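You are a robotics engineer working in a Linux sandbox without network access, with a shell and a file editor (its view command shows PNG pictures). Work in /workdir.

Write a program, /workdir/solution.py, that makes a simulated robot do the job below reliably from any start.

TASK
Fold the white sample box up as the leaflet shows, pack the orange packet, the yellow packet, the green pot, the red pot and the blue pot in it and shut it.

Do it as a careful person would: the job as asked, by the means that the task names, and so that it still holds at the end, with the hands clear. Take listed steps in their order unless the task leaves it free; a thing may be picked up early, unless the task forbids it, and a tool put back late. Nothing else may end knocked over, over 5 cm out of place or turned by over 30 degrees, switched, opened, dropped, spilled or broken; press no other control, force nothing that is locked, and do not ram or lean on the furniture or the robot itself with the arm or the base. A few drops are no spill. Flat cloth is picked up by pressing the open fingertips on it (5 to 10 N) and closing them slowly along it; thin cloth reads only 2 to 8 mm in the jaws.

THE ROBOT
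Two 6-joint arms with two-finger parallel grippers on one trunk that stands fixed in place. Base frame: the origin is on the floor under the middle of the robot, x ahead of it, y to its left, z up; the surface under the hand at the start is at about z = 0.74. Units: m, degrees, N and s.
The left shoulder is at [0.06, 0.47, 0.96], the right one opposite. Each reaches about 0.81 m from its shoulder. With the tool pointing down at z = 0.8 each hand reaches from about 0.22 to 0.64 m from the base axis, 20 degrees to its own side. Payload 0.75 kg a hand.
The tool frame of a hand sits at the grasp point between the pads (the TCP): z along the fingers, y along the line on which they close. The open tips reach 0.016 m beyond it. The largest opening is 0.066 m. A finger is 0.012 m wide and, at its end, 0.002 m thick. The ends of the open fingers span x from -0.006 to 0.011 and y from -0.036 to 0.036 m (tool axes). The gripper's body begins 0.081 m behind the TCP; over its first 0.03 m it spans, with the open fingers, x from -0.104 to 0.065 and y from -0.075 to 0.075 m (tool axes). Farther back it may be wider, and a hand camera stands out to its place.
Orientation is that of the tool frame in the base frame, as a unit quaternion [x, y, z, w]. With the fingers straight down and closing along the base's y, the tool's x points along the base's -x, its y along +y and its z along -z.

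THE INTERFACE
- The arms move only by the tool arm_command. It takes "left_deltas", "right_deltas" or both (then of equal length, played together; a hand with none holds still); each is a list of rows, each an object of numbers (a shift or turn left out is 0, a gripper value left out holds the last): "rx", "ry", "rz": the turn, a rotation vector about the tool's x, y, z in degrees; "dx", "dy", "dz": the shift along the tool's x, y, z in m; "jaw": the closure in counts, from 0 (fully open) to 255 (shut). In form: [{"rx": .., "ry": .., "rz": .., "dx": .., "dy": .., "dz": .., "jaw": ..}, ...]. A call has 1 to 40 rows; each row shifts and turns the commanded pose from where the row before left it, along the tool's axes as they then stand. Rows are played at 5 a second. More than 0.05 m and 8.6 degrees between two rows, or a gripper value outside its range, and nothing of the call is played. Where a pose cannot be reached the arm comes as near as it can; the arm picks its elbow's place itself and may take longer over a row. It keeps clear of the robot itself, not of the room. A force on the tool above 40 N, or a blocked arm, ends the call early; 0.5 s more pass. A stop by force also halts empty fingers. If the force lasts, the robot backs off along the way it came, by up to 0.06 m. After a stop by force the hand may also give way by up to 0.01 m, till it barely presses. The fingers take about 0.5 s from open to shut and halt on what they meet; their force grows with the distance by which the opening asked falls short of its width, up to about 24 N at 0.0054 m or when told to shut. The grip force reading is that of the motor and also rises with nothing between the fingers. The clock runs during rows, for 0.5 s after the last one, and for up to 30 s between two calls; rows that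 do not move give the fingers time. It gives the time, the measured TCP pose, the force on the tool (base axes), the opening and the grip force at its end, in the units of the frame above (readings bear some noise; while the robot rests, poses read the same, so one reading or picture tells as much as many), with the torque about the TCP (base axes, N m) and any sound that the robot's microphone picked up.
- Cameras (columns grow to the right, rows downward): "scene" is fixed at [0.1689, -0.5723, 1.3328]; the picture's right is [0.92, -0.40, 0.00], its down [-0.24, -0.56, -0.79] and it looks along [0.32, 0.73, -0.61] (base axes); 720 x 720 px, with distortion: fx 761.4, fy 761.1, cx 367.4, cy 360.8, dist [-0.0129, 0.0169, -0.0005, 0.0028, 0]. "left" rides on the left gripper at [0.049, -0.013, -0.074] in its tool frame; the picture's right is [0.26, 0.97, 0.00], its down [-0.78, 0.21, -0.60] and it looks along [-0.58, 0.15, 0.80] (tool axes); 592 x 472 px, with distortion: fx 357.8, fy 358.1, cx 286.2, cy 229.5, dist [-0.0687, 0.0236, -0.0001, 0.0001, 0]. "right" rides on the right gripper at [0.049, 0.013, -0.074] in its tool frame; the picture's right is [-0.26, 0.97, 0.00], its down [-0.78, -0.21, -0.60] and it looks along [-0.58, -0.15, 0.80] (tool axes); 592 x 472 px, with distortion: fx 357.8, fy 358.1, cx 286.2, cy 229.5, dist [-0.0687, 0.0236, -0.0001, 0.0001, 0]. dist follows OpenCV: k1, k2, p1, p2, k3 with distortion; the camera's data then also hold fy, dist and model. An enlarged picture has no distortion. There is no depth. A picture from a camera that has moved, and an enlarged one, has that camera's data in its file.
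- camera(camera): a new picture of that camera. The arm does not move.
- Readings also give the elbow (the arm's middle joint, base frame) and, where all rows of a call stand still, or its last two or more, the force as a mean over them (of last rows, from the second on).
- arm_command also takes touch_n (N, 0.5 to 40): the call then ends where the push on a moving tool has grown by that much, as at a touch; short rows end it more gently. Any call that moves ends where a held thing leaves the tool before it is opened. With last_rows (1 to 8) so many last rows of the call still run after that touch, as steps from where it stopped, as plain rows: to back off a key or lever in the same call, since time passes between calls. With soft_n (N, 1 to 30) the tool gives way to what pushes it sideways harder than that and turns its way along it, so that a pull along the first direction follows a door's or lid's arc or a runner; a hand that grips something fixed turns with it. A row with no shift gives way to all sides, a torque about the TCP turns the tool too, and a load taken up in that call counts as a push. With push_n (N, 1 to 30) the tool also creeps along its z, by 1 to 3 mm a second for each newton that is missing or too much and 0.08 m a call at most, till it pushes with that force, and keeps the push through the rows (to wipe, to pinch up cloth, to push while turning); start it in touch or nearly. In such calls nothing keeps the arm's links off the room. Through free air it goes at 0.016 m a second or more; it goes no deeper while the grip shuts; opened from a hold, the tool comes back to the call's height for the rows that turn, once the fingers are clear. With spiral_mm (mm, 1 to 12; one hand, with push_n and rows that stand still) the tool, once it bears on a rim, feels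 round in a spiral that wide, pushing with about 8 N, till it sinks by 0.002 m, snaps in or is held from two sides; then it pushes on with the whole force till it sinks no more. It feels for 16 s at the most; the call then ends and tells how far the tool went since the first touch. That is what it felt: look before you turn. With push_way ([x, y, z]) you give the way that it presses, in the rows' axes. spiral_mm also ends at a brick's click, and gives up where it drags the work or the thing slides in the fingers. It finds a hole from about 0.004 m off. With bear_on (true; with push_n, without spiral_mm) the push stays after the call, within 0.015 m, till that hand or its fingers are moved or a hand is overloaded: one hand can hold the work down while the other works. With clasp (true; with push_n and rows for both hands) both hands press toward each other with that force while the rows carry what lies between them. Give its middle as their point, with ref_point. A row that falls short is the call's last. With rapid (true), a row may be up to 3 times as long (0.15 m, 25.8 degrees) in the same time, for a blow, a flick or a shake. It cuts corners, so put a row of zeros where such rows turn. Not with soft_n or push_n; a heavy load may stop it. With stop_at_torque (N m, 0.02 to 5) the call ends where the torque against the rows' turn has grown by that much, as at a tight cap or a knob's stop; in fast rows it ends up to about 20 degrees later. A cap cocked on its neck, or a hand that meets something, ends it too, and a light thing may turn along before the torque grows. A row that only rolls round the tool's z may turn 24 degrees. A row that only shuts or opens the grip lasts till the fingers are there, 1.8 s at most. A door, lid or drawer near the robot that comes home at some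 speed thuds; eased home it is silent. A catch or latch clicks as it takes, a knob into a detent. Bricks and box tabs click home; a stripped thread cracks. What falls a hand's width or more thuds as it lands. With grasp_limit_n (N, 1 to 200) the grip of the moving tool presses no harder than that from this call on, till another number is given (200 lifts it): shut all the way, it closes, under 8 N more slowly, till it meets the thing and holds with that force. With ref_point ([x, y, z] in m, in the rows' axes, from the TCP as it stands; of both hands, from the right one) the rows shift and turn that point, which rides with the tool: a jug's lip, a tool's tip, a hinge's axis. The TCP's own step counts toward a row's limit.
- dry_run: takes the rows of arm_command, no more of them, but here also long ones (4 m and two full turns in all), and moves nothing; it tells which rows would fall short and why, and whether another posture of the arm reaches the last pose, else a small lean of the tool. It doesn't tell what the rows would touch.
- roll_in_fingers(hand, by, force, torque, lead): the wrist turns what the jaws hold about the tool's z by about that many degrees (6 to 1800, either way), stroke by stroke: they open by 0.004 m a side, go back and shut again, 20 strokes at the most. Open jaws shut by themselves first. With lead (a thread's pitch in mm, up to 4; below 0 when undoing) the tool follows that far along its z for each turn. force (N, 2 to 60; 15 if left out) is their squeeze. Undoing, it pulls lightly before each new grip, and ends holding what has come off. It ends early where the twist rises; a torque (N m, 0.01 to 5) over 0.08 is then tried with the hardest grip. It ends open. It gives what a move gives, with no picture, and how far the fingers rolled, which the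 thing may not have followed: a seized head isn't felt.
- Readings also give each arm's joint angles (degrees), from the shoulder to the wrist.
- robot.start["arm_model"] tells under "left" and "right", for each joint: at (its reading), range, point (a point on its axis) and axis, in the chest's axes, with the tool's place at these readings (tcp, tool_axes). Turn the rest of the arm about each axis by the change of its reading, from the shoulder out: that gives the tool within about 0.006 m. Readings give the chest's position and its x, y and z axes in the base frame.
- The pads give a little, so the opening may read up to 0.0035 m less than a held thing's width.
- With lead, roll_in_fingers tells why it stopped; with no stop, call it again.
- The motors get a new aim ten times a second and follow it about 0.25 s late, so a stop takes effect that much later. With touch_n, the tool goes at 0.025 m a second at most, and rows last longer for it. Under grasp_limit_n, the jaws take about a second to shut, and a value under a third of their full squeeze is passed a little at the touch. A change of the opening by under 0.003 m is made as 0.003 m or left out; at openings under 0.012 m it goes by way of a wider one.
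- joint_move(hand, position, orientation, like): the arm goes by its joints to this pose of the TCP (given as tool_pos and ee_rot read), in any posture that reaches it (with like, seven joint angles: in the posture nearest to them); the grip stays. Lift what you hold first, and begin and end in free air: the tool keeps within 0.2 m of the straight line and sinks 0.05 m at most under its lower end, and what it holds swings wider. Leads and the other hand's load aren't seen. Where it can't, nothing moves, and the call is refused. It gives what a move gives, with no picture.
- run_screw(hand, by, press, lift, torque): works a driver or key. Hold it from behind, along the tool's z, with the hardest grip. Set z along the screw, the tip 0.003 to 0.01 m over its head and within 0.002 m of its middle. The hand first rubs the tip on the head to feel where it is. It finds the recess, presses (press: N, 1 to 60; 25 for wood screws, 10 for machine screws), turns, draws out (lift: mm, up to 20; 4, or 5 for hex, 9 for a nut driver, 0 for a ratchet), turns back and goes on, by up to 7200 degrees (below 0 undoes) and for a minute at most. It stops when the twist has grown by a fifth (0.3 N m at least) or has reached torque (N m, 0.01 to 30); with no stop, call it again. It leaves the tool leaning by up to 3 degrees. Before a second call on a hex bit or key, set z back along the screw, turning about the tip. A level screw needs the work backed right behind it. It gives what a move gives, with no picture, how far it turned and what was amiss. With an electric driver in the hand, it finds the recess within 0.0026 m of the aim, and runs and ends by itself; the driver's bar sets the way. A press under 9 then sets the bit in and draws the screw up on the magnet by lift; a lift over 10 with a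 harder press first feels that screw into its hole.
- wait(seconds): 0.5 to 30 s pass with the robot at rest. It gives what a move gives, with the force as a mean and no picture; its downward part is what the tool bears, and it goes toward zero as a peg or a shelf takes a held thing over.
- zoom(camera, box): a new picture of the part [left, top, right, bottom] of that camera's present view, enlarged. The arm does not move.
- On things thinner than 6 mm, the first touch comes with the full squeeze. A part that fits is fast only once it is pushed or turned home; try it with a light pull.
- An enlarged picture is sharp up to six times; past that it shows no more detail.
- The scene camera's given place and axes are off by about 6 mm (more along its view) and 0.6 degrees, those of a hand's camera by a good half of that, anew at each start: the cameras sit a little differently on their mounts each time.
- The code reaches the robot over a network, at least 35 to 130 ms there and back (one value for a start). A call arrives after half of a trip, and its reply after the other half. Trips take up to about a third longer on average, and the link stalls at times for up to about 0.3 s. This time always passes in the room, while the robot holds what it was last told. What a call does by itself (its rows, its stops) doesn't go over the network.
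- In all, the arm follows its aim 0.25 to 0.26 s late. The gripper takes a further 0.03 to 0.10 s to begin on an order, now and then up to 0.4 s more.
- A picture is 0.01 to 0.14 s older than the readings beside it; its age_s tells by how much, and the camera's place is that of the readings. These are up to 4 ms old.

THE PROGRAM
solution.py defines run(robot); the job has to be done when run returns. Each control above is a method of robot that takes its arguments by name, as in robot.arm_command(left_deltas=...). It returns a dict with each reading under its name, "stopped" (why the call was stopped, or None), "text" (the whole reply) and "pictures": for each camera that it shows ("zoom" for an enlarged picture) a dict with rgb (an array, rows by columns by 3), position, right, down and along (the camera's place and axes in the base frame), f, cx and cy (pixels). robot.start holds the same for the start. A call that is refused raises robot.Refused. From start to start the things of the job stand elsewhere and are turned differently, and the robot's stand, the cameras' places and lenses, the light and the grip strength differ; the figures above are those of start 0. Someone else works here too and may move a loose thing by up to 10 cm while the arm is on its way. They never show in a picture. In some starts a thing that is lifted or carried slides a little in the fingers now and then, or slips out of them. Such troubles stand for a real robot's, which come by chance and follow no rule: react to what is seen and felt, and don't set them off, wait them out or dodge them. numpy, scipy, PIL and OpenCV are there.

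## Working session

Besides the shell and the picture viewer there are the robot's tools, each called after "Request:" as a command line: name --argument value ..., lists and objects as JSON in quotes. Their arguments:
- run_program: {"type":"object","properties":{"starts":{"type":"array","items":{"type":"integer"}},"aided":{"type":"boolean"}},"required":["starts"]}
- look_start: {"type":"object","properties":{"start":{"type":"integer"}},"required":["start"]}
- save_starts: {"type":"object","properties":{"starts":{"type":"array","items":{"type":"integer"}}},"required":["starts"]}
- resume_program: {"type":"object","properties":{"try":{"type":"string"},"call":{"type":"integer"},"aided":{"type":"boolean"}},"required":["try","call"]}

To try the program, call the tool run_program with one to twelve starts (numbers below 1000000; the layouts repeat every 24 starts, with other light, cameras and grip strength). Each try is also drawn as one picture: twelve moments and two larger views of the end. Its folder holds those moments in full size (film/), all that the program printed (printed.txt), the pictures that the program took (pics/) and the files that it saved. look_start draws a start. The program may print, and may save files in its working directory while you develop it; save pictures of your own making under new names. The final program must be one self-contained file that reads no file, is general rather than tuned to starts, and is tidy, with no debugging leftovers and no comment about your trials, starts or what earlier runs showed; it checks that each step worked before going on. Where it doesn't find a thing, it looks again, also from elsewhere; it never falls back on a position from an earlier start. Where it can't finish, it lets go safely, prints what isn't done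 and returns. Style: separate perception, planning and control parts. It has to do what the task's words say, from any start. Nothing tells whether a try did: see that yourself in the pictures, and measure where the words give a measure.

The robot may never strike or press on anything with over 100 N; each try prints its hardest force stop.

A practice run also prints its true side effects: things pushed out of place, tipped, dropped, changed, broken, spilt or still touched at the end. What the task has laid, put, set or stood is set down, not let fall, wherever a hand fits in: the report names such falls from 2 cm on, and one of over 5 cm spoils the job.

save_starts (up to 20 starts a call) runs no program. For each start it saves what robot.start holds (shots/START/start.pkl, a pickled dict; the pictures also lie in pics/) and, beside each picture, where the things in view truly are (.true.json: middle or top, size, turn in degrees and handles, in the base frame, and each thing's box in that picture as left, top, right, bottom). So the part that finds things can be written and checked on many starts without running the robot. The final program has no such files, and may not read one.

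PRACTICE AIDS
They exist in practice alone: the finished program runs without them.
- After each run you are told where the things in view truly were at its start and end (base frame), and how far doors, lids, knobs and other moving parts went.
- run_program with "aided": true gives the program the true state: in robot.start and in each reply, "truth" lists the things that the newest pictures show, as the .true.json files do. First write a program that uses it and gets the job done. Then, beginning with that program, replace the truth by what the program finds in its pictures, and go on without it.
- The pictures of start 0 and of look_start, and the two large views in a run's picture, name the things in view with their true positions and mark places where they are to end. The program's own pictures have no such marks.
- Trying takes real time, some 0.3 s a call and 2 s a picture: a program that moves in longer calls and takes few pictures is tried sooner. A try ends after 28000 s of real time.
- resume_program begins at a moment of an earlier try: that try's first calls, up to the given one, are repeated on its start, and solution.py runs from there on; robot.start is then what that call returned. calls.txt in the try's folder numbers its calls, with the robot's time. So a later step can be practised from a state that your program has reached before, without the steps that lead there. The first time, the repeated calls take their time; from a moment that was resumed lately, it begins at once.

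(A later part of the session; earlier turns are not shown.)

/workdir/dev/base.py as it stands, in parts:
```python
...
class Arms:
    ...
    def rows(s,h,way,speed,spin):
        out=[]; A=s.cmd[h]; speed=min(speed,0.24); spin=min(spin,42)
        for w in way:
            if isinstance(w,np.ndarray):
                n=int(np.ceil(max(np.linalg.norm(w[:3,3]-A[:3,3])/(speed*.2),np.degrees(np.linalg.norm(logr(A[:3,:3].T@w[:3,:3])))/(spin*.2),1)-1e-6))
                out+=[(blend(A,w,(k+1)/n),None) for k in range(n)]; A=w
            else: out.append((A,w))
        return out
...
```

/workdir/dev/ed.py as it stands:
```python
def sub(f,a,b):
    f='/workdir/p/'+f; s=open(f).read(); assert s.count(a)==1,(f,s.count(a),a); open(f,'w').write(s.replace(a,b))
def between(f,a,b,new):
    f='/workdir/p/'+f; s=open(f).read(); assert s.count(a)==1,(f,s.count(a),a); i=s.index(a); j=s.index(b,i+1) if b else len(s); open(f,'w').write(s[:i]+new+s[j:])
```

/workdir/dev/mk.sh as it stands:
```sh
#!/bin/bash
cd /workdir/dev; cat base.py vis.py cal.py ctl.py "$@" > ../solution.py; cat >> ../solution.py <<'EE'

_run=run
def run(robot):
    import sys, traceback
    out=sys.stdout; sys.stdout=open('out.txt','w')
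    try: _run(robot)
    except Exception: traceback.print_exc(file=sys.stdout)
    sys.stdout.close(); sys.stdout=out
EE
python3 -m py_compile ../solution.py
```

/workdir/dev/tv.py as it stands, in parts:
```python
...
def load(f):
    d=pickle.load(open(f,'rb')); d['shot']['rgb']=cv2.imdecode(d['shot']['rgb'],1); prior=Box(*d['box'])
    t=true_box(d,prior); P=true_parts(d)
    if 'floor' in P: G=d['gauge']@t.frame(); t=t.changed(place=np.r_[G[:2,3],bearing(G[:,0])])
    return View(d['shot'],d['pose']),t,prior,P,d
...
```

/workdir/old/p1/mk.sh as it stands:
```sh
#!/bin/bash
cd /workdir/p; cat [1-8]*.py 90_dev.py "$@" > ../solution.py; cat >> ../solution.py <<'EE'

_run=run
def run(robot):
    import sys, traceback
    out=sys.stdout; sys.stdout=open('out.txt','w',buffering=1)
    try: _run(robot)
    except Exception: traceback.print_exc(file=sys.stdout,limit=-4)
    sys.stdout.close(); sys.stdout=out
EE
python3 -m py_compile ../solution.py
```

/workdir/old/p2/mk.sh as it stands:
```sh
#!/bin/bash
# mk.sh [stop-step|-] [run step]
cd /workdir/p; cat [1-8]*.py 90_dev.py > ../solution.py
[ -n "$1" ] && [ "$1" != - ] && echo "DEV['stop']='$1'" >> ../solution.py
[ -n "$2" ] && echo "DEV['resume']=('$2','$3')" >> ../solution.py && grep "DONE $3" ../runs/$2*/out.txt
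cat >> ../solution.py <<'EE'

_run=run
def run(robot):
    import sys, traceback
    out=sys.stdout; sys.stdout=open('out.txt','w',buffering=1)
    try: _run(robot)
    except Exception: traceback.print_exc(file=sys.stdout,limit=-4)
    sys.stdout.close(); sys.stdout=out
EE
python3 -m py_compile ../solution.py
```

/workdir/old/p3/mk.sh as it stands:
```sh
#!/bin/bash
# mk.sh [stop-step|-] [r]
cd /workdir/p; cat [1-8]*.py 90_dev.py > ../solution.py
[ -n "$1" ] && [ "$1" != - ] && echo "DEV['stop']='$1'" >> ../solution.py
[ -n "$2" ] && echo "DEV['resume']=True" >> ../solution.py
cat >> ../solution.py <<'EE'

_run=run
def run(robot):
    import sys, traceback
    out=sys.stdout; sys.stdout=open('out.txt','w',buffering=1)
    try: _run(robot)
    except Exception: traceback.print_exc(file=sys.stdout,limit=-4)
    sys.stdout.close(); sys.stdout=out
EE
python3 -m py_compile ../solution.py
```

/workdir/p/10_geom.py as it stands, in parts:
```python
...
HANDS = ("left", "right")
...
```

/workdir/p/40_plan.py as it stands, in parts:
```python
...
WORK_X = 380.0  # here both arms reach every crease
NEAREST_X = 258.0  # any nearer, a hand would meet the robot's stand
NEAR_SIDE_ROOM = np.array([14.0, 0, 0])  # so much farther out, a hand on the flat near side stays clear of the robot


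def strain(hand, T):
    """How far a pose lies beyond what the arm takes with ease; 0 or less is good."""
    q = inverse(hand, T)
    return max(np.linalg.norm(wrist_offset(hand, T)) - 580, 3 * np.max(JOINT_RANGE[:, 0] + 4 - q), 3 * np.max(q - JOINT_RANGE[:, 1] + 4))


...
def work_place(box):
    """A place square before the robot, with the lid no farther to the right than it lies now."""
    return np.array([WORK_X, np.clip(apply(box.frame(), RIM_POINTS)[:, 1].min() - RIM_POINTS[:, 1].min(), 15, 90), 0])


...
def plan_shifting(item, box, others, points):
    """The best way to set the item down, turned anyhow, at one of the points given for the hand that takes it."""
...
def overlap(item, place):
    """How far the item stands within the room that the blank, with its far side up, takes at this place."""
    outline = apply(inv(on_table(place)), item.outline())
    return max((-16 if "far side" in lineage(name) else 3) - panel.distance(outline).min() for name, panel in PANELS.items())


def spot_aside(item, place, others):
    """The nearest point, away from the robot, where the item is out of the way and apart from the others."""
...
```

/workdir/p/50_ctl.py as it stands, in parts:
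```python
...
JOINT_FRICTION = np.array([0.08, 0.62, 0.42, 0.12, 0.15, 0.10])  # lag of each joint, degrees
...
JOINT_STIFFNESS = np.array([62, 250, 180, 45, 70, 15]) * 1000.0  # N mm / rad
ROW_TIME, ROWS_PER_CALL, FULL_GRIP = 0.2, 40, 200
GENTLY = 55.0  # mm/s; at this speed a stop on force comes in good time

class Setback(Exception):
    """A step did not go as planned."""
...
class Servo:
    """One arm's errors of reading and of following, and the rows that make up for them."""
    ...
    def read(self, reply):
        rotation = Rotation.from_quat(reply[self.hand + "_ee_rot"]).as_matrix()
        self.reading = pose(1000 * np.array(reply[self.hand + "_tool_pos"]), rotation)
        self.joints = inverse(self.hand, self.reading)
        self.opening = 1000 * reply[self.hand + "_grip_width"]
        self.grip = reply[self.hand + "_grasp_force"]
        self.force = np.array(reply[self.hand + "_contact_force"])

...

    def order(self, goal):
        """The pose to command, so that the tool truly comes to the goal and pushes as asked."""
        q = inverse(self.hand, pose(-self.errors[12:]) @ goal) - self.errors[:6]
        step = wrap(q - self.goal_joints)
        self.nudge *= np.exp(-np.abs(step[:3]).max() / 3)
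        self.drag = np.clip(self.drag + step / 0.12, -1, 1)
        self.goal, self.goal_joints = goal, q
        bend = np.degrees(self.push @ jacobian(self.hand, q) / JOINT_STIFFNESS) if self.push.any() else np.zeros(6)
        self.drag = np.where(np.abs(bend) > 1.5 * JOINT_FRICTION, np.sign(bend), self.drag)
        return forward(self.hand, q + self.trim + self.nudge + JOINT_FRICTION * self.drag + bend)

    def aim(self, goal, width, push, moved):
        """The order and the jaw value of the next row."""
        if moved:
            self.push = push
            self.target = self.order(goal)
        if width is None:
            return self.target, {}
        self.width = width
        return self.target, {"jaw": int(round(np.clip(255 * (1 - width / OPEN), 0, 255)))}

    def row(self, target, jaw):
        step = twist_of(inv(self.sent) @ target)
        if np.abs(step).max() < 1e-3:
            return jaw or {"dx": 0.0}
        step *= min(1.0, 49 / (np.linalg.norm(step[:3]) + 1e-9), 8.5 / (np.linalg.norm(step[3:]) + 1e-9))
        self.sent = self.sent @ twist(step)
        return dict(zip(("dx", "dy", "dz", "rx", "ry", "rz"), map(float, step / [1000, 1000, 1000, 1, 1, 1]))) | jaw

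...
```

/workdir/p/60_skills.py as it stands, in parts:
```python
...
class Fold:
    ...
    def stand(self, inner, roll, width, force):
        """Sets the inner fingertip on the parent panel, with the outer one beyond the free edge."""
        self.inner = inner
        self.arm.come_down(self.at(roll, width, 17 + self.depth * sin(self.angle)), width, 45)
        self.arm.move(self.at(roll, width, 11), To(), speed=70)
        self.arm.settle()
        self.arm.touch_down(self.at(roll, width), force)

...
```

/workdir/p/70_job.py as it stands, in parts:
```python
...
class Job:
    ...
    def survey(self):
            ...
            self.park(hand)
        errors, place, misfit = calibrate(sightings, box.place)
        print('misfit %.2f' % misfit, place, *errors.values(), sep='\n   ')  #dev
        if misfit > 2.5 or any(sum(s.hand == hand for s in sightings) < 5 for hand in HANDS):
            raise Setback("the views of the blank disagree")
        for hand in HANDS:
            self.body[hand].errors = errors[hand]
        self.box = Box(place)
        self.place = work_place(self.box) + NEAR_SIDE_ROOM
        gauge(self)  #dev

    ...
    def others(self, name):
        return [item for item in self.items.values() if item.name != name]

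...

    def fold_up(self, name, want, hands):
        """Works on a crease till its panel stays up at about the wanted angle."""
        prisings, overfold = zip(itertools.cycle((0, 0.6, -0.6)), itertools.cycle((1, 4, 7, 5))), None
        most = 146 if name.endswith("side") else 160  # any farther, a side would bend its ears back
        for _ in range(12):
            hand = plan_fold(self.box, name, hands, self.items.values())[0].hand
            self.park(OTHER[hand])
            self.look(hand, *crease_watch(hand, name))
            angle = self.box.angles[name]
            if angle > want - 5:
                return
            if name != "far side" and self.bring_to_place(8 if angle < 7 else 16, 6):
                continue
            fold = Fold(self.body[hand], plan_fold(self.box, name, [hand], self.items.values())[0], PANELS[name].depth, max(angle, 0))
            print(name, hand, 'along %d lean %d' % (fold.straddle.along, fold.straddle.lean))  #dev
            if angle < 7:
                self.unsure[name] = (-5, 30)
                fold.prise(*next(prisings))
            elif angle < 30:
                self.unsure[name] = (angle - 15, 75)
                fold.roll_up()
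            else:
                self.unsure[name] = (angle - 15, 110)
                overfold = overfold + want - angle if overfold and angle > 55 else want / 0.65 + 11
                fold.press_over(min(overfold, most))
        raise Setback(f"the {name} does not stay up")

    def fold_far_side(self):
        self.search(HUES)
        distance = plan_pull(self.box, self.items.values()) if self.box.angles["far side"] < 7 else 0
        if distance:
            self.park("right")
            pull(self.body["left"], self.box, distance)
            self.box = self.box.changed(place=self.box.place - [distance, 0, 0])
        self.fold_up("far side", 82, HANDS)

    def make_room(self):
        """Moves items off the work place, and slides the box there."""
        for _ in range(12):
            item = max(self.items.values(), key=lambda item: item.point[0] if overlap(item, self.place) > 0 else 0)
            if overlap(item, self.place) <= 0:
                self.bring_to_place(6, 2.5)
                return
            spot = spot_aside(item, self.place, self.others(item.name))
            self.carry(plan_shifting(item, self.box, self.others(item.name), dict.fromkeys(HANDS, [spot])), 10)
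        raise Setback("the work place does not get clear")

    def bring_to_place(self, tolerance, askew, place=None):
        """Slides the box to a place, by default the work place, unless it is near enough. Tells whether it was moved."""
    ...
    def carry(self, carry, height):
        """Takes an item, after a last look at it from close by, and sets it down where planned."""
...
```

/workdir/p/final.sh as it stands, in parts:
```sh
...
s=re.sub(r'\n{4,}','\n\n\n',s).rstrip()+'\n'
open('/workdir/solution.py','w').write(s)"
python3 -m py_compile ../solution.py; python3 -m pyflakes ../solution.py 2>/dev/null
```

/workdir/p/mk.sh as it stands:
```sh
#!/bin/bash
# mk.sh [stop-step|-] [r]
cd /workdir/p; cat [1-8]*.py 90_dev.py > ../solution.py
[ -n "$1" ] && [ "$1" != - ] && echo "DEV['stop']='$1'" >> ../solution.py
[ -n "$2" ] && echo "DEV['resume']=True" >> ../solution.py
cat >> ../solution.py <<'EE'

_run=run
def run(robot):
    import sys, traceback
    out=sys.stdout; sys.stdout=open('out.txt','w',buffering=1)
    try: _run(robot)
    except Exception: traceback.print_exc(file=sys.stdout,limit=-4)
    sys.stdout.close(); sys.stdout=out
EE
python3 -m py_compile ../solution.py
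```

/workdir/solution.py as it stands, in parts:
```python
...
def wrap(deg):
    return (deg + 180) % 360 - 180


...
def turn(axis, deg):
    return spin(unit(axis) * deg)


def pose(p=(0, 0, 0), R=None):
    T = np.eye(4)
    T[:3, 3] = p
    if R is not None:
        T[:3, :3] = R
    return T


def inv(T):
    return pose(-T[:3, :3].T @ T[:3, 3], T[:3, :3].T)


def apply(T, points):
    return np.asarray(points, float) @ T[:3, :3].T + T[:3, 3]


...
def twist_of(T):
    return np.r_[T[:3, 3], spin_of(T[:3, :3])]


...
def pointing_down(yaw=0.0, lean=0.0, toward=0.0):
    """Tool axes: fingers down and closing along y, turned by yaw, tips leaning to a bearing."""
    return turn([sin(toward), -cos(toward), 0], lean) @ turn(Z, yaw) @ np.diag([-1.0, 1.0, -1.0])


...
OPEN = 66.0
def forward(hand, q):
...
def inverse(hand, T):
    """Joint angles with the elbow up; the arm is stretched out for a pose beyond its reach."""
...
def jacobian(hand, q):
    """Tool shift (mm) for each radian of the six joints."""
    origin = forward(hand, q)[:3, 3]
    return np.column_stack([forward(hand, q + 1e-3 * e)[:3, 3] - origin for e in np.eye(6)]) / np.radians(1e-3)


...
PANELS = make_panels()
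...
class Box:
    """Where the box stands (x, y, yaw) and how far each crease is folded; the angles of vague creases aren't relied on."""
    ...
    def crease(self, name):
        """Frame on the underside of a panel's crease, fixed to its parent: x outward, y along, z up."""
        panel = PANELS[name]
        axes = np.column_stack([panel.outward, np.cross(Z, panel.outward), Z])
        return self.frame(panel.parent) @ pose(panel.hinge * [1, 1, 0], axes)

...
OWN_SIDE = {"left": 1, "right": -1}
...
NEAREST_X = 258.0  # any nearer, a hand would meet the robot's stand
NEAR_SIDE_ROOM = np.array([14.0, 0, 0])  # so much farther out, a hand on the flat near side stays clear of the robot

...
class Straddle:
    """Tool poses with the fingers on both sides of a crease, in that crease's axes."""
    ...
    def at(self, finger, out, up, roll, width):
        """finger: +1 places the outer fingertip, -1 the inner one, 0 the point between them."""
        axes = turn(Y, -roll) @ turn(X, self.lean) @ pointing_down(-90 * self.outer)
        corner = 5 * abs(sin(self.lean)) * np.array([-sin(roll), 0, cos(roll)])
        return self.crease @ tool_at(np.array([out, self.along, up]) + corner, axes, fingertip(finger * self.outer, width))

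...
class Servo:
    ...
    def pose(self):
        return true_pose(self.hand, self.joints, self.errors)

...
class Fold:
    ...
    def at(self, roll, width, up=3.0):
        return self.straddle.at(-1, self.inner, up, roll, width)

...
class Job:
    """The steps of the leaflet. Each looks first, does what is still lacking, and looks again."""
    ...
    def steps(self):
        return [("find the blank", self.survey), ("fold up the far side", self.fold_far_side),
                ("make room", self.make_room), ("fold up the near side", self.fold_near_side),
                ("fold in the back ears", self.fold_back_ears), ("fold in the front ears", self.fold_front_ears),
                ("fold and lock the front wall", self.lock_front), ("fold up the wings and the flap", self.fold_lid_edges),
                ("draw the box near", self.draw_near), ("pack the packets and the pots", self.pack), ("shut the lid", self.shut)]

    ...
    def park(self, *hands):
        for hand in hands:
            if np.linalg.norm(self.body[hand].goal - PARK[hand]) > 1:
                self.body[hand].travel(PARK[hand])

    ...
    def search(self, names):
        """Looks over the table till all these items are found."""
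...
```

View /workdir/runs/092_start42/film.png

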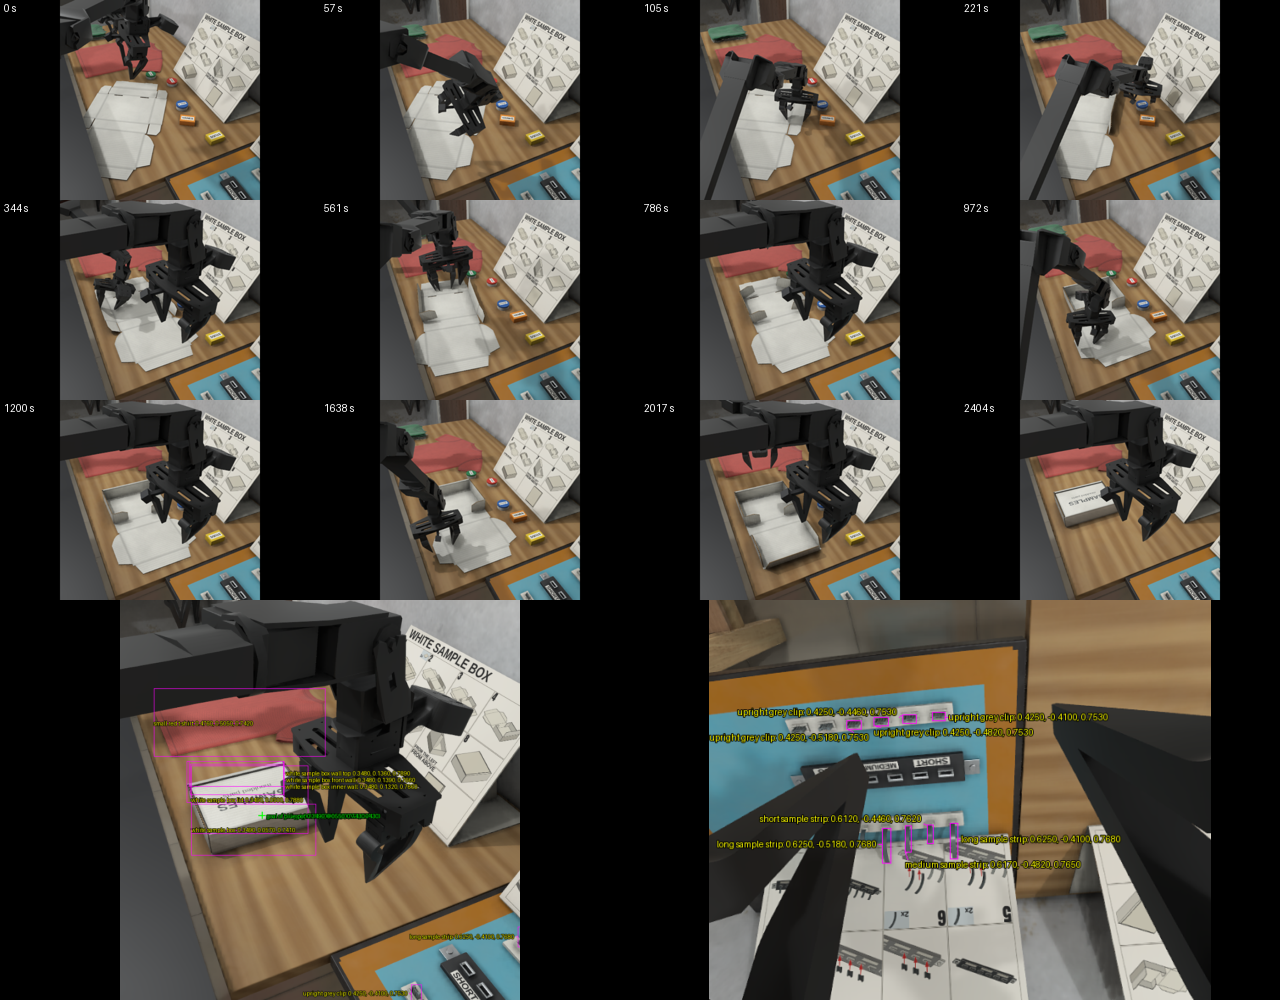

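```bash
cd /workdir; cd p; ./mk.sh; cd ..; cat >> solution.py <<'EOF'

def _run(robot):
    job = Job(robot); job.park('right','left')
    for hand,ys in (('right',(-260,-220,-190,-160,-130,-100)),('left',(15,60,100,150))):
        arm=job.body[hand]
        for y in ys:
            for z,tilt in ((756,0),(735,0),(735,6),(735,-6),(715,0)):
                xs=list(range(290,215,-3)); cur=arm.sent; rows=[]
                for T in [pose([330,y,850],pointing_down(-90*OWN_SIDE[hand]))]+[pose([x,y,z],turn(Y,tilt)@pointing_down(-90*OWN_SIDE[hand])) for x in xs]:
                    s=twist_of(inv(cur)@T); cur=T
                    rows.append(dict(zip(("dx","dy","dz","rx","ry","rz"),map(float,s/[1000,1000,1000,1,1,1]))))
                r=robot.dry_run(**{hand+'_deltas':rows})
                m=re.search(r"rows? (\d+)",r['text'])
                if y==ys[0] and z==715: print(r['text'][:400], list(r))
                print(hand,y,z,tilt,xs[int(m.group(1))-2] if m else None,end=' | ')
            print()
EOF
```

```text
(no output)
```

Request:
run_program --starts '[42]' --aided true

```text
start 42: the program ran to its end; ended at 8 s after 52 calls; force stops 0; side effects: none; picture: runs/093_start42/film.png
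truly, at the start (base frame, m): white sample box middle [0.351, 0.049, 0.741], turned 147.0 degrees; orange packet middle [0.527, -0.123, 0.75], turned -34.0 degrees; white sample box inside top [0.35, 0.048, 0.743], turned 147.0 degrees; yellow packet middle [0.568, -0.238, 0.75], turned -180.0 degrees; green pot middle [0.526, 0.22, 0.75], turned -93.0 degrees; red pot middle [0.59, 0.127, 0.75], turned -94.0 degrees; blue pot middle [0.55, -0.04, 0.75], turned 175.0 degrees; white sample box wall top middle [0.423, 0.161, 0.741], turned to -0.0 degrees (shut 90.0, open 0.0); white sample box front wall middle [0.408, 0.138, 0.741], turned to -0.0 degrees (shut 90.0, open 0.0); white sample box inner wall middle [0.438, 0.184, 0.741], turned to -0.0 degrees (shut 90.0, open 0.0); white sample box right front ear middle [0.304, 0.207, 0.741], turned to -0.0 degrees (shut 90.0, open 0.0); white sample box right side middle [0.245, 0.117, 0.741], turned to 0.0 degrees (shut 90.0, open 0.0); white sample box left lid wing middle [0.335, -0.19, 0.741], turned to 0.0 degrees (shut 90.0, open 0.0); white sample box left front ear middle [0.515, 0.072, 0.741], turned to -0.0 degrees (shut 90.0, open 0.0); white sample box left back ear middle [0.4, -0.107, 0.741], turned to 0.0 degrees (shut 90.0, open 0.0); white sample box lid middle [0.24, -0.125, 0.741], turned to -0.0 degrees (shut 90.0, open 0.0)
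truly, at the end (base frame, m): white sample box middle [0.351, 0.049, 0.741], turned 147.0 degrees; white sample box inside top [0.35, 0.048, 0.743], turned 147.0 degrees; yellow packet middle [0.568, -0.238, 0.75], turned -180.0 degrees; green pot middle [0.526, 0.22, 0.75], turned -93.0 degrees; red pot middle [0.59, 0.127, 0.75], turned -94.0 degrees; blue pot middle [0.55, -0.04, 0.75], turned 175.0 degrees; upright grey clip middle [0.425, -0.41, 0.753], turned -90.0 degrees; upright grey clip middle [0.425, -0.446, 0.753], turned -90.0 degrees; upright grey clip middle [0.425, -0.482, 0.753], turned -90.0 degrees; upright grey clip middle [0.425, -0.518, 0.753], turned -90.0 degrees; small red t-shirt middle [0.476, 0.505, 0.742], its own corners (two of the hem, then the upper outer ends) [[0.245, 0.338, 0.742], [0.245, 0.671, 0.742], [0.591, 0.757, 0.743], [0.591, 0.253, 0.743]], the middle of its top edge [0.679, 0.505, 0.742], 100% lying open; white sample box left lid wing middle [0.335, -0.19, 0.741], turned to 0.0 degrees (shut 90.0, open 0.0); white sample box right front ear middle [0.304, 0.207, 0.741], turned to -0.0 degrees (shut 90.0, open 0.0); white sample box lid flap middle [0.188, -0.205, 0.741], turned to 0.0 degrees (shut 90.0, open 0.0); white sample box inner wall middle [0.438, 0.184, 0.741], turned to -0.0 degrees (shut 90.0, open 0.0); white sample box wall top middle [0.423, 0.161, 0.741], turned to -0.0 degrees (shut 90.0, open 0.0)
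truly, parts that move: white sample box wall top turns from 90 (shut) to 0 (open) degrees: -0 at the start, -0 to -0 on the way, -0 at the end; white sample box front wall turns from 90 (shut) to 0 (open) degrees: -0 at the start, -0 to -0 on the way, -0 at the end; white sample box inner wall turns from 90 (shut) to 0 (open) degrees: -0 at the start, -0 to -0 on the way, -0 at the end; white sample box right front ear turns from 90 (shut) to 0 (open) degrees: -0 at the start, -0 to -0 on the way, -0 at the end; white sample box right side turns from 90 (shut) to 0 (open) degrees: 0 at the start, 0 to 0 on the way, 0 at the end; white sample box left lid wing turns from 90 (shut) to 0 (open) degrees: 0 at the start, 0 to 0 on the way, 0 at the end; white sample box left front ear turns from 90 (shut) to 0 (open) degrees: -0 at the start, -0 to -0 on the way, -0 at the end; white sample box left back ear turns from 90 (shut) to 0 (open) degrees: 0 at the start, 0 to 0 on the way, 0 at the end
```

```bash
cd /workdir; cat runs/093_start42/out.txt | cut -c1-600
```

```text
right -260 756 0 245 | right -260 735 0 248 | right -260 735 6 239 | right -260 735 -6 257 | right hand would fall short: row 16, 17, 18, 19, 20, 21, 22, 23, 24, 25, 26 (row 16: the arm would meet the robot's body; short by 0.003 m and 0.0 degrees; no clear posture reaches the last pose from here; it does with the tool turned by [0.0, 30.0, 0.0] degrees about the base axes) ['stopped', 'text', 'right hand would fall short', 'truth', 'pictures']
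right -260 715 0 248 | 
right -220 756 0 245 | right -220 735 0 248 | right -220 735 6 239 | right -220 735 -6 257 | right -220 715 0 248 | 
right -190 756 0 245 | right -190 735 0 248 | right -190 735 6 239 | right -190 735 -6 257 | right -190 715 0 248 | 
right -160 756 0 245 | right -160 735 0 248 | right -160 735 6 239 | right -160 735 -6 257 | right -160 715 0 248 | 
right -130 756 0 245 | right -130 735 0 248 | right -130 735 6 239 | right -130 735 -6 257 | right -130 715 0 248 | 
right -100 756 0 242 | right -100 735 0 248 | right -100 735 6 239 | right -100 735 -6 257 | right -100 715 0 248 | 
left 15 756 0 242 | left 15 735 0 245 | left 15 735 6 236 | left 15 735 -6 257 | left hand would fall short: row 17, 18, 19, 20, 21, 22, 23, 24, 25, 26 (row 17: the arm would meet the robot's body; short by 0.005 m and 0.0 degrees; no clear posture reaches the last pose from here; it does with the tool turned by [0.0, 30.0, 0.0] degrees about the base axes) ['stopped', 'text', 'left hand would fall short', 'truth', 'pictures']
left 15 715 0 245 | 
left 60 756 0 245 | left 60 735 0 245 | left 60 735 6 236 | left 60 735 -6 257 | left 60 715 0 245 | 
left 100 756 0 245 | left 100 735 0 245 | left 100 735 6 236 | left 100 735 -6 257 | left 100 715 0 245 | 
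left 150 756 0 245 | left 150 735 0 245 | left 150 735 6 236 | left 150 735 -6 257 | left 150 715 0 245 | 
```

```bash
cd /workdir; cat > /tmp/e.py <<'EOF'
exec(open('/workdir/dev/ed.py').read())
between('50_ctl.py','    def order(self, goal):','    def aim(self','''    def joints_for(self, goal):
        """What the joints read when the tool truly is at the goal."""
        return inverse(self.hand, pose(-self.errors[12:]) @ goal) - self.errors[:6]

    def bend(self, q, push):
        """How far the joints give under a push."""
        return np.degrees(push @ jacobian(self.hand, q) / JOINT_STIFFNESS) if push.any() else np.zeros(6)

    def order(self, goal):
        """The pose to command, so that the tool truly comes to the goal and pushes as asked."""
        q = self.joints_for(goal)
        step, bend = wrap(q - self.goal_joints), self.bend(q, self.push)
        self.nudge *= np.exp(-np.abs(step[:3]).max() / 3)
        self.drag = np.where(np.abs(bend) > 1.5 * JOINT_FRICTION, np.sign(bend), np.clip(self.drag + step / 0.12, -1, 1))
        self.goal, self.goal_joints = goal, q
        return forward(self.hand, q + self.trim + self.nudge + JOINT_FRICTION * self.drag + bend)

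    def too_near(self, goal, force):
        """How much nearer to its own stand than the robot allows the order for pressing down at the goal would lie."""
        q = self.joints_for(goal)
        return STAND_X - apply(forward(self.hand, q + self.trim + self.bend(q, -force * Z)), [0, 0, -90])[0]

''')
sub('50_ctl.py','GENTLY = 55.0','STAND_X = 250.0  # the robot takes no order that brings the middle of a gripper\'s body nearer than this\nGENTLY = 55.0')
EOF
python3 /tmp/e.py; cd p; ./mk.sh; cd ..; cat > /tmp/t.py <<'EOF'
exec(open('/workdir/solution.py').read())
for d in sorted(glob.glob('runs/085*')+glob.glob('runs/09[12]*')):
    s=open(d+'/out.txt').read(); row=[]
    for hand,name,f in (('left','near side','make_room'),('right','near wing','lock_front')):
        if not os.path.exists(d+'/'+f+'.pkl'): continue
        st=pickle.load(open(d+'/'+f+'.pkl','rb')); a=Servo.__new__(Servo); a.__dict__.update(st['arms'][hand])
        i=s.index(name+' '+hand); looks=re.findall(r'LOOK \d+ . m\d+ \d+ [\d.]+ +\[([^\]]*)\]',s[:i]); place=[float(k) for k in looks[-1].split()]
        along,lean=map(float,re.match(r'.* along (\S+) lean (\S+)',s[i:].split('\n')[0]).groups())
        seg=s[i:s.index('LOOK',i)]
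        def t(place,along=0,lean=0): return a.too_near(Straddle(hand,Box(place).crease(name),along,lean).at(1,PANELS[name].depth+5,3,-2.8,min(OPEN,PANELS[name].depth+24)),26)
        row.append('%s x%.0f yaw%.0f: %5.1f (at 380: %5.1f) n=%d'%(name[5:],place[0],place[2],t(place,along,lean),t([380,place[1],0]),seg.count("robot's body")))
    print(d[5:].ljust(12),*row,sep=' | ')
EOF
python3 /tmp/t.py
```

```text
085_start1   | side x394 yaw0: -12.2 (at 380:   1.1) n=0 | wing x382 yaw0:  -9.8 (at 380:  -7.9) n=0
085_start10  | side x394 yaw-0: -11.6 (at 380:   2.0) n=0
085_start12  | side x396 yaw0:  -7.6 (at 380:   7.9) n=0
085_start13  | side x394 yaw-0:  -8.8 (at 380:   4.8) n=0 | wing x382 yaw-0: -11.0 (at 380:  -9.0) n=0
085_start14  | side x394 yaw-0:  -6.5 (at 380:   7.8) n=0 | wing x380 yaw0: -12.0 (at 380: -12.0) n=0
085_start16  | side x394 yaw-0:  -6.4 (at 380:   7.6) n=0 | wing x380 yaw2: -19.0 (at 380: -11.7) n=0
085_start17  | side x395 yaw-0: -14.5 (at 380:   0.1) n=0 | wing x381 yaw0:  -5.2 (at 380:  -4.3) n=0
085_start3   | side x396 yaw-0: -13.7 (at 380:   1.9) n=0 | wing x378 yaw0:  -4.3 (at 380:  -6.2) n=0
091_start10  | side x396 yaw-0: -13.3 (at 380:   2.2) n=0 | wing x377 yaw-1:  -3.1 (at 380:  -9.6) n=0
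091_start12  | side x395 yaw0:  -7.6 (at 380:   6.9) n=0 | wing x383 yaw0: -11.0 (at 380:  -8.1) n=0
091_start30  | side x394 yaw-0: -13.0 (at 380:   0.4) n=0 | wing x383 yaw-0: -11.8 (at 380:  -8.9) n=0
091_start42 
091_start43  | side x393 yaw-0: -10.2 (at 380:   2.6) n=0 | wing x378 yaw-0: -13.2 (at 380: -15.1) n=0
091_start44  | side x395 yaw-1: -17.7 (at 380:  -3.1) n=0 | wing x377 yaw1:  -7.5 (at 380:  -6.7) n=0
091_start46  | side x394 yaw-0: -15.2 (at 380:  -1.8) n=0 | wing x379 yaw1: -14.0 (at 380: -11.3) n=0
091_start47  | side x396 yaw-0: -12.4 (at 380:   3.4) n=0 | wing x382 yaw0: -13.6 (at 380: -11.7) n=0
092_start24  | side x396 yaw-1: -19.1 (at 380:  -3.6) n=0 | wing x381 yaw-0:  -6.2 (at 380:  -5.2) n=0
092_start28  | side x393 yaw-1:  -4.5 (at 380:   8.1) n=0 | wing x383 yaw-1: -11.2 (at 380: -11.9) n=0
092_start29  | side x392 yaw-0:  -5.1 (at 380:   7.4) n=0 | wing x379 yaw-1:  -6.8 (at 380: -11.4) n=0
092_start31  | side x394 yaw-1:   1.8 (at 380:  15.6) n=4 | wing x384 yaw-2: -12.3 (at 380: -15.6) n=0
092_start32  | side x393 yaw-1: -11.1 (at 380:   1.4) n=0 | wing x380 yaw-1:  -3.2 (at 380:  -6.8) n=2
092_start33  | side x396 yaw-0: -10.7 (at 380:   5.1) n=0 | wing x377 yaw-1: -10.4 (at 380: -16.9) n=0
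092_start39  | side x395 yaw-0:  -9.7 (at 380:   4.9) n=0 | wing x377 yaw1: -11.6 (at 380: -10.8) n=0
092_start42  | side x392 yaw-1: -13.5 (at 380:  -2.0) n=0 | wing x375 yaw-0:   1.0 (at 380:  -3.9) n=11
```

```bash
cd /workdir; cat > /tmp/e.py <<'EOF'
exec(open('/workdir/dev/ed.py').read())
between('40_plan.py','NEAR_SIDE_ROOM =','\n\ndef strain','')
sub('70_job.py','work_place(self.box) + NEAR_SIDE_ROOM','work_place(self.box)')
sub('70_job.py','''            if name != "far side" and self.bring_to_place(8 if angle < 7 else 16, 6):
''','''            tolerances = (16, 6) if angle >= 7 else (5, 2) if name.startswith("near") else (8, 6)
            if name != "far side" and self.bring_to_place(*tolerances, self.place_for(hand, name)):
''')
sub('70_job.py','''    def fold_up(self, name, want, hands):''','''    def place_for(self, hand, name):
        """The work place, or one so much farther out that a hand on this flat panel stays clear of the robot's stand."""
        standing = Straddle(hand, Box(self.place).crease(name)).at(1, PANELS[name].depth + 5, 3, -3, OPEN)
        return self.place + max(0, 13 + self.body[hand].too_near(standing, 26)) * X

    def fold_up(self, name, want, hands):''')
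between('70_job.py','''        for _ in range(12):
            item = max(self.items''','''        raise Setback("the work place does not get clear")''','''        place = self.place_for("left", "near side")
        for _ in range(12):
            item = max(self.items.values(), key=lambda item: item.point[0] if overlap(item, place) > 0 else 0)
            if overlap(item, place) <= 0:
                self.bring_to_place(5, 2, place)
                return
            spot = spot_aside(item, place, self.others(item.name))
            self.carry(plan_shifting(item, self.box, self.others(item.name), dict.fromkeys(HANDS, [spot])), 10)
''')
sub('70_job.py','''            self.fold_up("far side", 82, HANDS)
        self.place[0] = WORK_X
''','''            self.fold_up("far side", 82, HANDS)
''')
EOF
python3 /tmp/e.py; sed -n 5,12p p/40_plan.py; sed -n '/^def overlap/,/^def plan_next/p' p/40_plan.py | head -60
```

```text
PARK = {"left": pose([330, 400, 1030], pointing_down(-10)), "right": pose([330, -380, 1030], pointing_down(10))}
OWN_SIDE = {"left": 1, "right": -1}
OTHER = {"left": "right", "right": "left"}
WORK_X = 380.0  # here both arms reach every crease
NEAREST_X = 258.0  # any nearer, a hand would meet the robot's stand


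def strain(hand, T):
def overlap(item, place):
    """How far the item stands within the room that the blank, with its far side up, takes at this place."""
    outline = apply(inv(on_table(place)), item.outline())
    return max((-16 if "far side" in lineage(name) else 3) - panel.distance(outline).min() for name, panel in PANELS.items())


def spot_aside(item, place, others):
    """The nearest point, away from the robot, where the item is out of the way and apart from the others."""
    spots = [Item(item.name, item.point + [x, y, 0], item.yaw) for x in range(0, 160, 4) for y in range(-60, 61, 15)]
    spots = [spot for spot in spots if overlap(spot, place) < -4]
    crowding = [max([0] + [72 - np.linalg.norm(spot.point - other.point) for other in others]) for spot in spots]
    return spots[np.argmin([np.abs(spot.point - item.point) @ [1, 1.5, 0] + 5 * crowd for spot, crowd in zip(spots, crowding)])].point
```

```bash
cd /workdir/p; ./mk.sh; python3 -m pyflakes ../solution.py | grep -v "dev\|redefinition" | head
```

```text
python3.13: No module named pyflakes
```

Request:
run_program --starts '[49,50,51,59,61,62,64,65,69,66]' --aided true

```text
start 49: the program ran to its end; ended at 1651 s after 811 calls; force stops 1, the hardest at 40 N; side effects: none; picture: runs/094_start49/film.png
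truly, at the start (base frame, m): white sample box middle [0.351, 0.004, 0.741], turned -170.0 degrees; orange packet middle [0.559, -0.049, 0.75], turned 97.0 degrees; white sample box inside top [0.351, 0.002, 0.743], turned -170.0 degrees; yellow packet middle [0.572, -0.19, 0.75], turned -63.0 degrees; green pot middle [0.451, 0.287, 0.75], turned -157.0 degrees; red pot middle [0.535, 0.217, 0.75], turned -123.0 degrees; blue pot middle [0.546, 0.091, 0.75], turned -89.0 degrees; ink pad middle [0.26, -0.948, 0.828], turned 180.0 degrees; white sample box inner wall middle [0.323, 0.161, 0.741], turned to 0.0 degrees (shut 90.0, open 0.0); white sample box wall top middle [0.328, 0.135, 0.741], turned to 0.0 degrees (shut 90.0, open 0.0); white sample box front wall middle [0.332, 0.108, 0.741], turned to -0.0 degrees (shut 90.0, open 0.0); white sample box left front ear middle [0.456, 0.131, 0.741], turned to -0.0 degrees (shut 90.0, open 0.0); white sample box right front ear middle [0.209, 0.088, 0.741], turned to -0.0 degrees (shut 90.0, open 0.0); white sample box left side middle [0.475, 0.025, 0.741], turned to 0.0 degrees (shut 90.0, open 0.0); long sample strip middle [0.575, -0.468, 0.768], turned -90.0 degrees; white sample box right side middle [0.227, -0.018, 0.741], turned to 0.0 degrees (shut 90.0, open 0.0)
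truly, at the end (base frame, m): white sample box inside top [0.35, 0.012, 0.743], turned -178.0 degrees; upright grey clip middle [0.375, -0.396, 0.753], turned -90.0 degrees; upright grey clip middle [0.375, -0.36, 0.753], turned -90.0 degrees; upright grey clip middle [0.375, -0.432, 0.753], turned -90.0 degrees; upright grey clip middle [0.375, -0.468, 0.753], turned -90.0 degrees; small red t-shirt middle [0.426, 0.555, 0.742], its own corners (two of the hem, then the upper outer ends) [[0.195, 0.388, 0.742], [0.195, 0.721, 0.742], [0.541, 0.807, 0.743], [0.541, 0.303, 0.743]], the middle of its top edge [0.629, 0.555, 0.742], 100% lying open; long sample strip middle [0.575, -0.36, 0.768], turned -90.0 degrees; short sample strip middle [0.562, -0.396, 0.762], turned -90.0 degrees; medium sample strip middle [0.567, -0.432, 0.765], turned -90.0 degrees; long sample strip middle [0.575, -0.468, 0.768], turned -90.0 degrees; white sample box wall top middle [0.348, 0.093, 0.789], turned to 93.2 degrees (shut 90.0, open 0.0); white sample box front wall middle [0.348, 0.096, 0.766], turned to 89.4 degrees (shut 90.0, open 0.0); white sample box back wall middle [0.353, -0.068, 0.766], turned to 87.5 degrees (shut 90.0, open 0.0); white sample box inner wall middle [0.348, 0.089, 0.766], turned to 85.9 degrees (shut 90.0, open 0.0); white sample box lid flap middle [0.348, 0.084, 0.764], turned to 85.2 degrees (shut 90.0, open 0.0); leaflet middle [0.694, -0.48, 0.873], turned -90.0 degrees
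truly, parts that move: white sample box inner wall turns from 90 (shut) to 0 (open) degrees: 0 at the start, -1.2 to 108.6 on the way, 85.9 at the end; white sample box wall top turns from 90 (shut) to 0 (open) degrees: 0 at the start, 0 to 102.6 on the way, 93.2 at the end; white sample box front wall turns from 90 (shut) to 0 (open) degrees: -0 at the start, -0.1 to 90.5 on the way, 89.4 at the end; white sample box left front ear turns from 90 (shut) to 0 (open) degrees: -0 at the start, -12.9 to 125.7 on the way, 89.6 at the end; white sample box right front ear turns from 90 (shut) to 0 (open) degrees: -0 at the start, -5.3 to 124 on the way, 89.6 at the end; white sample box left side turns from 90 (shut) to 0 (open) degrees: 0 at the start, 0 to 140.7 on the way, 89.5 at the end; white sample box right side turns from 90 (shut) to 0 (open) degrees: 0 at the start, 0 to 137.1 on the way, 89.6 at the end; white sample box lid flap turns from 90 (shut) to 0 (open) degrees: 0 at the start, 0 to 118.6 on the way, 85.2 at the end

start 50: the program ran to its end; ended at 1888 s after 911 calls; force stops 0; side effects: none; picture: runs/094_start50/film.png
truly, at the start (base frame, m): white sample box middle [0.304, -0.082, 0.741], turned 160.0 degrees; orange packet middle [0.512, -0.099, 0.75], turned -108.0 degrees; white sample box inside top [0.304, -0.084, 0.743], turned 160.0 degrees; yellow packet middle [0.55, -0.215, 0.75], turned -93.0 degrees; green pot middle [0.468, 0.169, 0.75], turned -109.0 degrees; red pot middle [0.519, 0.085, 0.75], turned -78.0 degrees; blue pot middle [0.529, 0.011, 0.75], turned -78.0 degrees; white sample box inner wall middle [0.359, 0.069, 0.741], turned to 0.0 degrees (shut 90.0, open 0.0); white sample box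 wall top middle [0.35, 0.043, 0.741], turned to -0.0 degrees (shut 90.0, open 0.0); white sample box front wall middle [0.34, 0.018, 0.741], turned to -0.0 degrees (shut 90.0, open 0.0); white sample box right front ear middle [0.223, 0.062, 0.741], turned to -0.0 degrees (shut 90.0, open 0.0); white sample box back wall middle [0.269, -0.182, 0.741], turned to -0.0 degrees (shut 90.0, open 0.0); white sample box left front ear middle [0.459, -0.023, 0.741], turned to -0.0 degrees (shut 90.0, open 0.0); white sample box left side middle [0.423, -0.125, 0.741], turned to 0.0 degrees (shut 90.0, open 0.0); white sample box left back ear middle [0.387, -0.223, 0.741], turned to 0.0 degrees (shut 90.0, open 0.0); white sample box right side middle [0.186, -0.039, 0.741], turned to 0.0 degrees (shut 90.0, open 0.0)
truly, at the end (base frame, m): white sample box inside top [0.352, 0.024, 0.743], turned -180.0 degrees; upright grey clip middle [0.375, -0.46, 0.753], turned -90.0 degrees; small red t-shirt middle [0.426, 0.455, 0.742], its own corners (two of the hem, then the upper outer ends) [[0.195, 0.288, 0.742], [0.195, 0.622, 0.742], [0.541, 0.708, 0.743], [0.541, 0.202, 0.743]], the middle of its top edge [0.629, 0.455, 0.742], 100% lying open; upright grey clip middle [0.375, -0.496, 0.753], turned -90.0 degrees; upright grey clip middle [0.375, -0.532, 0.753], turned -90.0 degrees; upright grey clip middle [0.375, -0.568, 0.753], turned -90.0 degrees; long sample strip middle [0.575, -0.46, 0.768], turned -90.0 degrees; short sample strip middle [0.562, -0.496, 0.762], turned -90.0 degrees; white sample box wall top middle [0.351, 0.105, 0.789], turned to 94.9 degrees (shut 90.0, open 0.0); medium sample strip middle [0.567, -0.532, 0.765], turned -90.0 degrees;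 white sample box front wall middle [0.351, 0.108, 0.766], turned to 89.4 degrees (shut 90.0, open 0.0); long sample strip middle [0.575, -0.568, 0.768], turned -90.0 degrees; white sample box inner wall middle [0.351, 0.101, 0.765], turned to 84.2 degrees (shut 90.0, open 0.0); white sample box lid flap middle [0.351, 0.096, 0.763], turned to 84.7 degrees (shut 90.0, open 0.0); white sample box back wall middle [0.353, -0.057, 0.766], turned to 87.5 degrees (shut 90.0, open 0.0)
truly, parts that move: white sample box inner wall turns from 90 (shut) to 0 (open) degrees: 0 at the start, -1.2 to 108.9 on the way, 84.2 at the end; white sample box wall top turns from 90 (shut) to 0 (open) degrees: -0 at the start, -0 to 100.4 on the way, 94.9 at the end; white sample box front wall turns from 90 (shut) to 0 (open) degrees: -0 at the start, -0.1 to 90.7 on the way, 89.4 at the end; white sample box right front ear turns from 90 (shut) to 0 (open) degrees: -0 at the start, -10.7 to 124 on the way, 89.6 at the end; white sample box back wall turns from 90 (shut) to 0 (open) degrees: -0 at the start, -1.4 to 90.6 on the way, 87.5 at the end; white sample box left front ear turns from 90 (shut) to 0 (open) degrees: -0 at the start, -22.8 to 123.3 on the way, 89.6 at the end; white sample box left side turns from 90 (shut) to 0 (open) degrees: 0 at the start, 0 to 145.2 on the way, 90.7 at the end; white sample box left back ear turns from 90 (shut) to 0 (open) degrees: 0 at the start, -22.8 to 148 on the way, 89.5 at the end

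start 51: the program ran to its end; ended at 1886 s after 893 calls; force stops 0; side effects: none; picture: runs/094_start51/film.png
truly, at the start (base frame, m): white sample box middle [0.381, 0.176, 0.741], turned 167.0 degrees; orange packet middle [0.547, 0.045, 0.75], turned -111.0 degrees; white sample box inside top [0.38, 0.175, 0.743], turned 167.0 degrees; yellow packet middle [0.585, -0.096, 0.75], turned 26.0 degrees; green pot middle [0.602, 0.308, 0.75], turned -104.0 degrees; red pot middle [0.6, 0.208, 0.75], turned -102.0 degrees; blue pot middle [0.6, 0.133, 0.75], turned -92.0 degrees; white sample box inner wall middle [0.418, 0.332, 0.741], turned to -0.0 degrees (shut 90.0, open 0.0); white sample box wall top middle [0.411, 0.306, 0.741], turned to -0.0 degrees (shut 90.0, open 0.0); white sample box front wall middle [0.405, 0.279, 0.741], turned to -0.0 degrees (shut 90.0, open 0.0); white sample box right front ear middle [0.283, 0.31, 0.741], turned to -0.0 degrees (shut 90.0, open 0.0); ink pad middle [0.31, -0.898, 0.828], turned 180.0 degrees; upright grey clip middle [0.425, -0.418, 0.753], turned -90.0 degrees; white sample box right side middle [0.258, 0.205, 0.741], turned to 0.0 degrees (shut 90.0, open 0.0); white sample box left front ear middle [0.528, 0.252, 0.741], turned to -0.0 degrees (shut 90.0, open 0.0); upright grey clip middle [0.425, -0.382, 0.753], turned -90.0 degrees
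truly, at the end (base frame, m): white sample box inside top [0.349, 0.086, 0.743], turned 179.0 degrees; upright grey clip middle [0.425, -0.382, 0.753], turned -90.0 degrees; upright grey clip middle [0.425, -0.346, 0.753], turned -90.0 degrees; upright grey clip middle [0.425, -0.418, 0.753], turned -90.0 degrees; upright grey clip middle [0.425, -0.31, 0.753], turned -90.0 degrees; white sample box wall top middle [0.35, 0.166, 0.789], turned to 91.0 degrees (shut 90.0, open 0.0); white sample box front wall middle [0.35, 0.17, 0.766], turned to 89.4 degrees (shut 90.0, open 0.0); white sample box inner wall middle [0.35, 0.163, 0.766], turned to 88.2 degrees (shut 90.0, open 0.0); white sample box lid flap middle [0.35, 0.158, 0.766], turned to 85.8 degrees (shut 90.0, open 0.0); small red t-shirt middle [0.476, 0.605, 0.742], its own corners (two of the hem, then the upper outer ends) [[0.245, 0.438, 0.742], [0.245, 0.771, 0.742], [0.591, 0.857, 0.743], [0.591, 0.353, 0.743]], the middle of its top edge [0.679, 0.605, 0.742], 100% lying open; medium sample strip middle [0.617, -0.382, 0.765], turned -90.0 degrees; long sample strip middle [0.625, -0.418, 0.768], turned -90.0 degrees; short sample strip middle [0.612, -0.346, 0.762], turned -90.0 degrees; long sample strip middle [0.625, -0.31, 0.768], turned -90.0 degrees; white sample box lid middle [0.349, 0.081, 0.788], turned to 93.9 degrees (shut 90.0, open 0.0); white sample box right side middle [0.247, 0.089, 0.766], turned to 89.6 degrees (shut 90.0, open 0.0)
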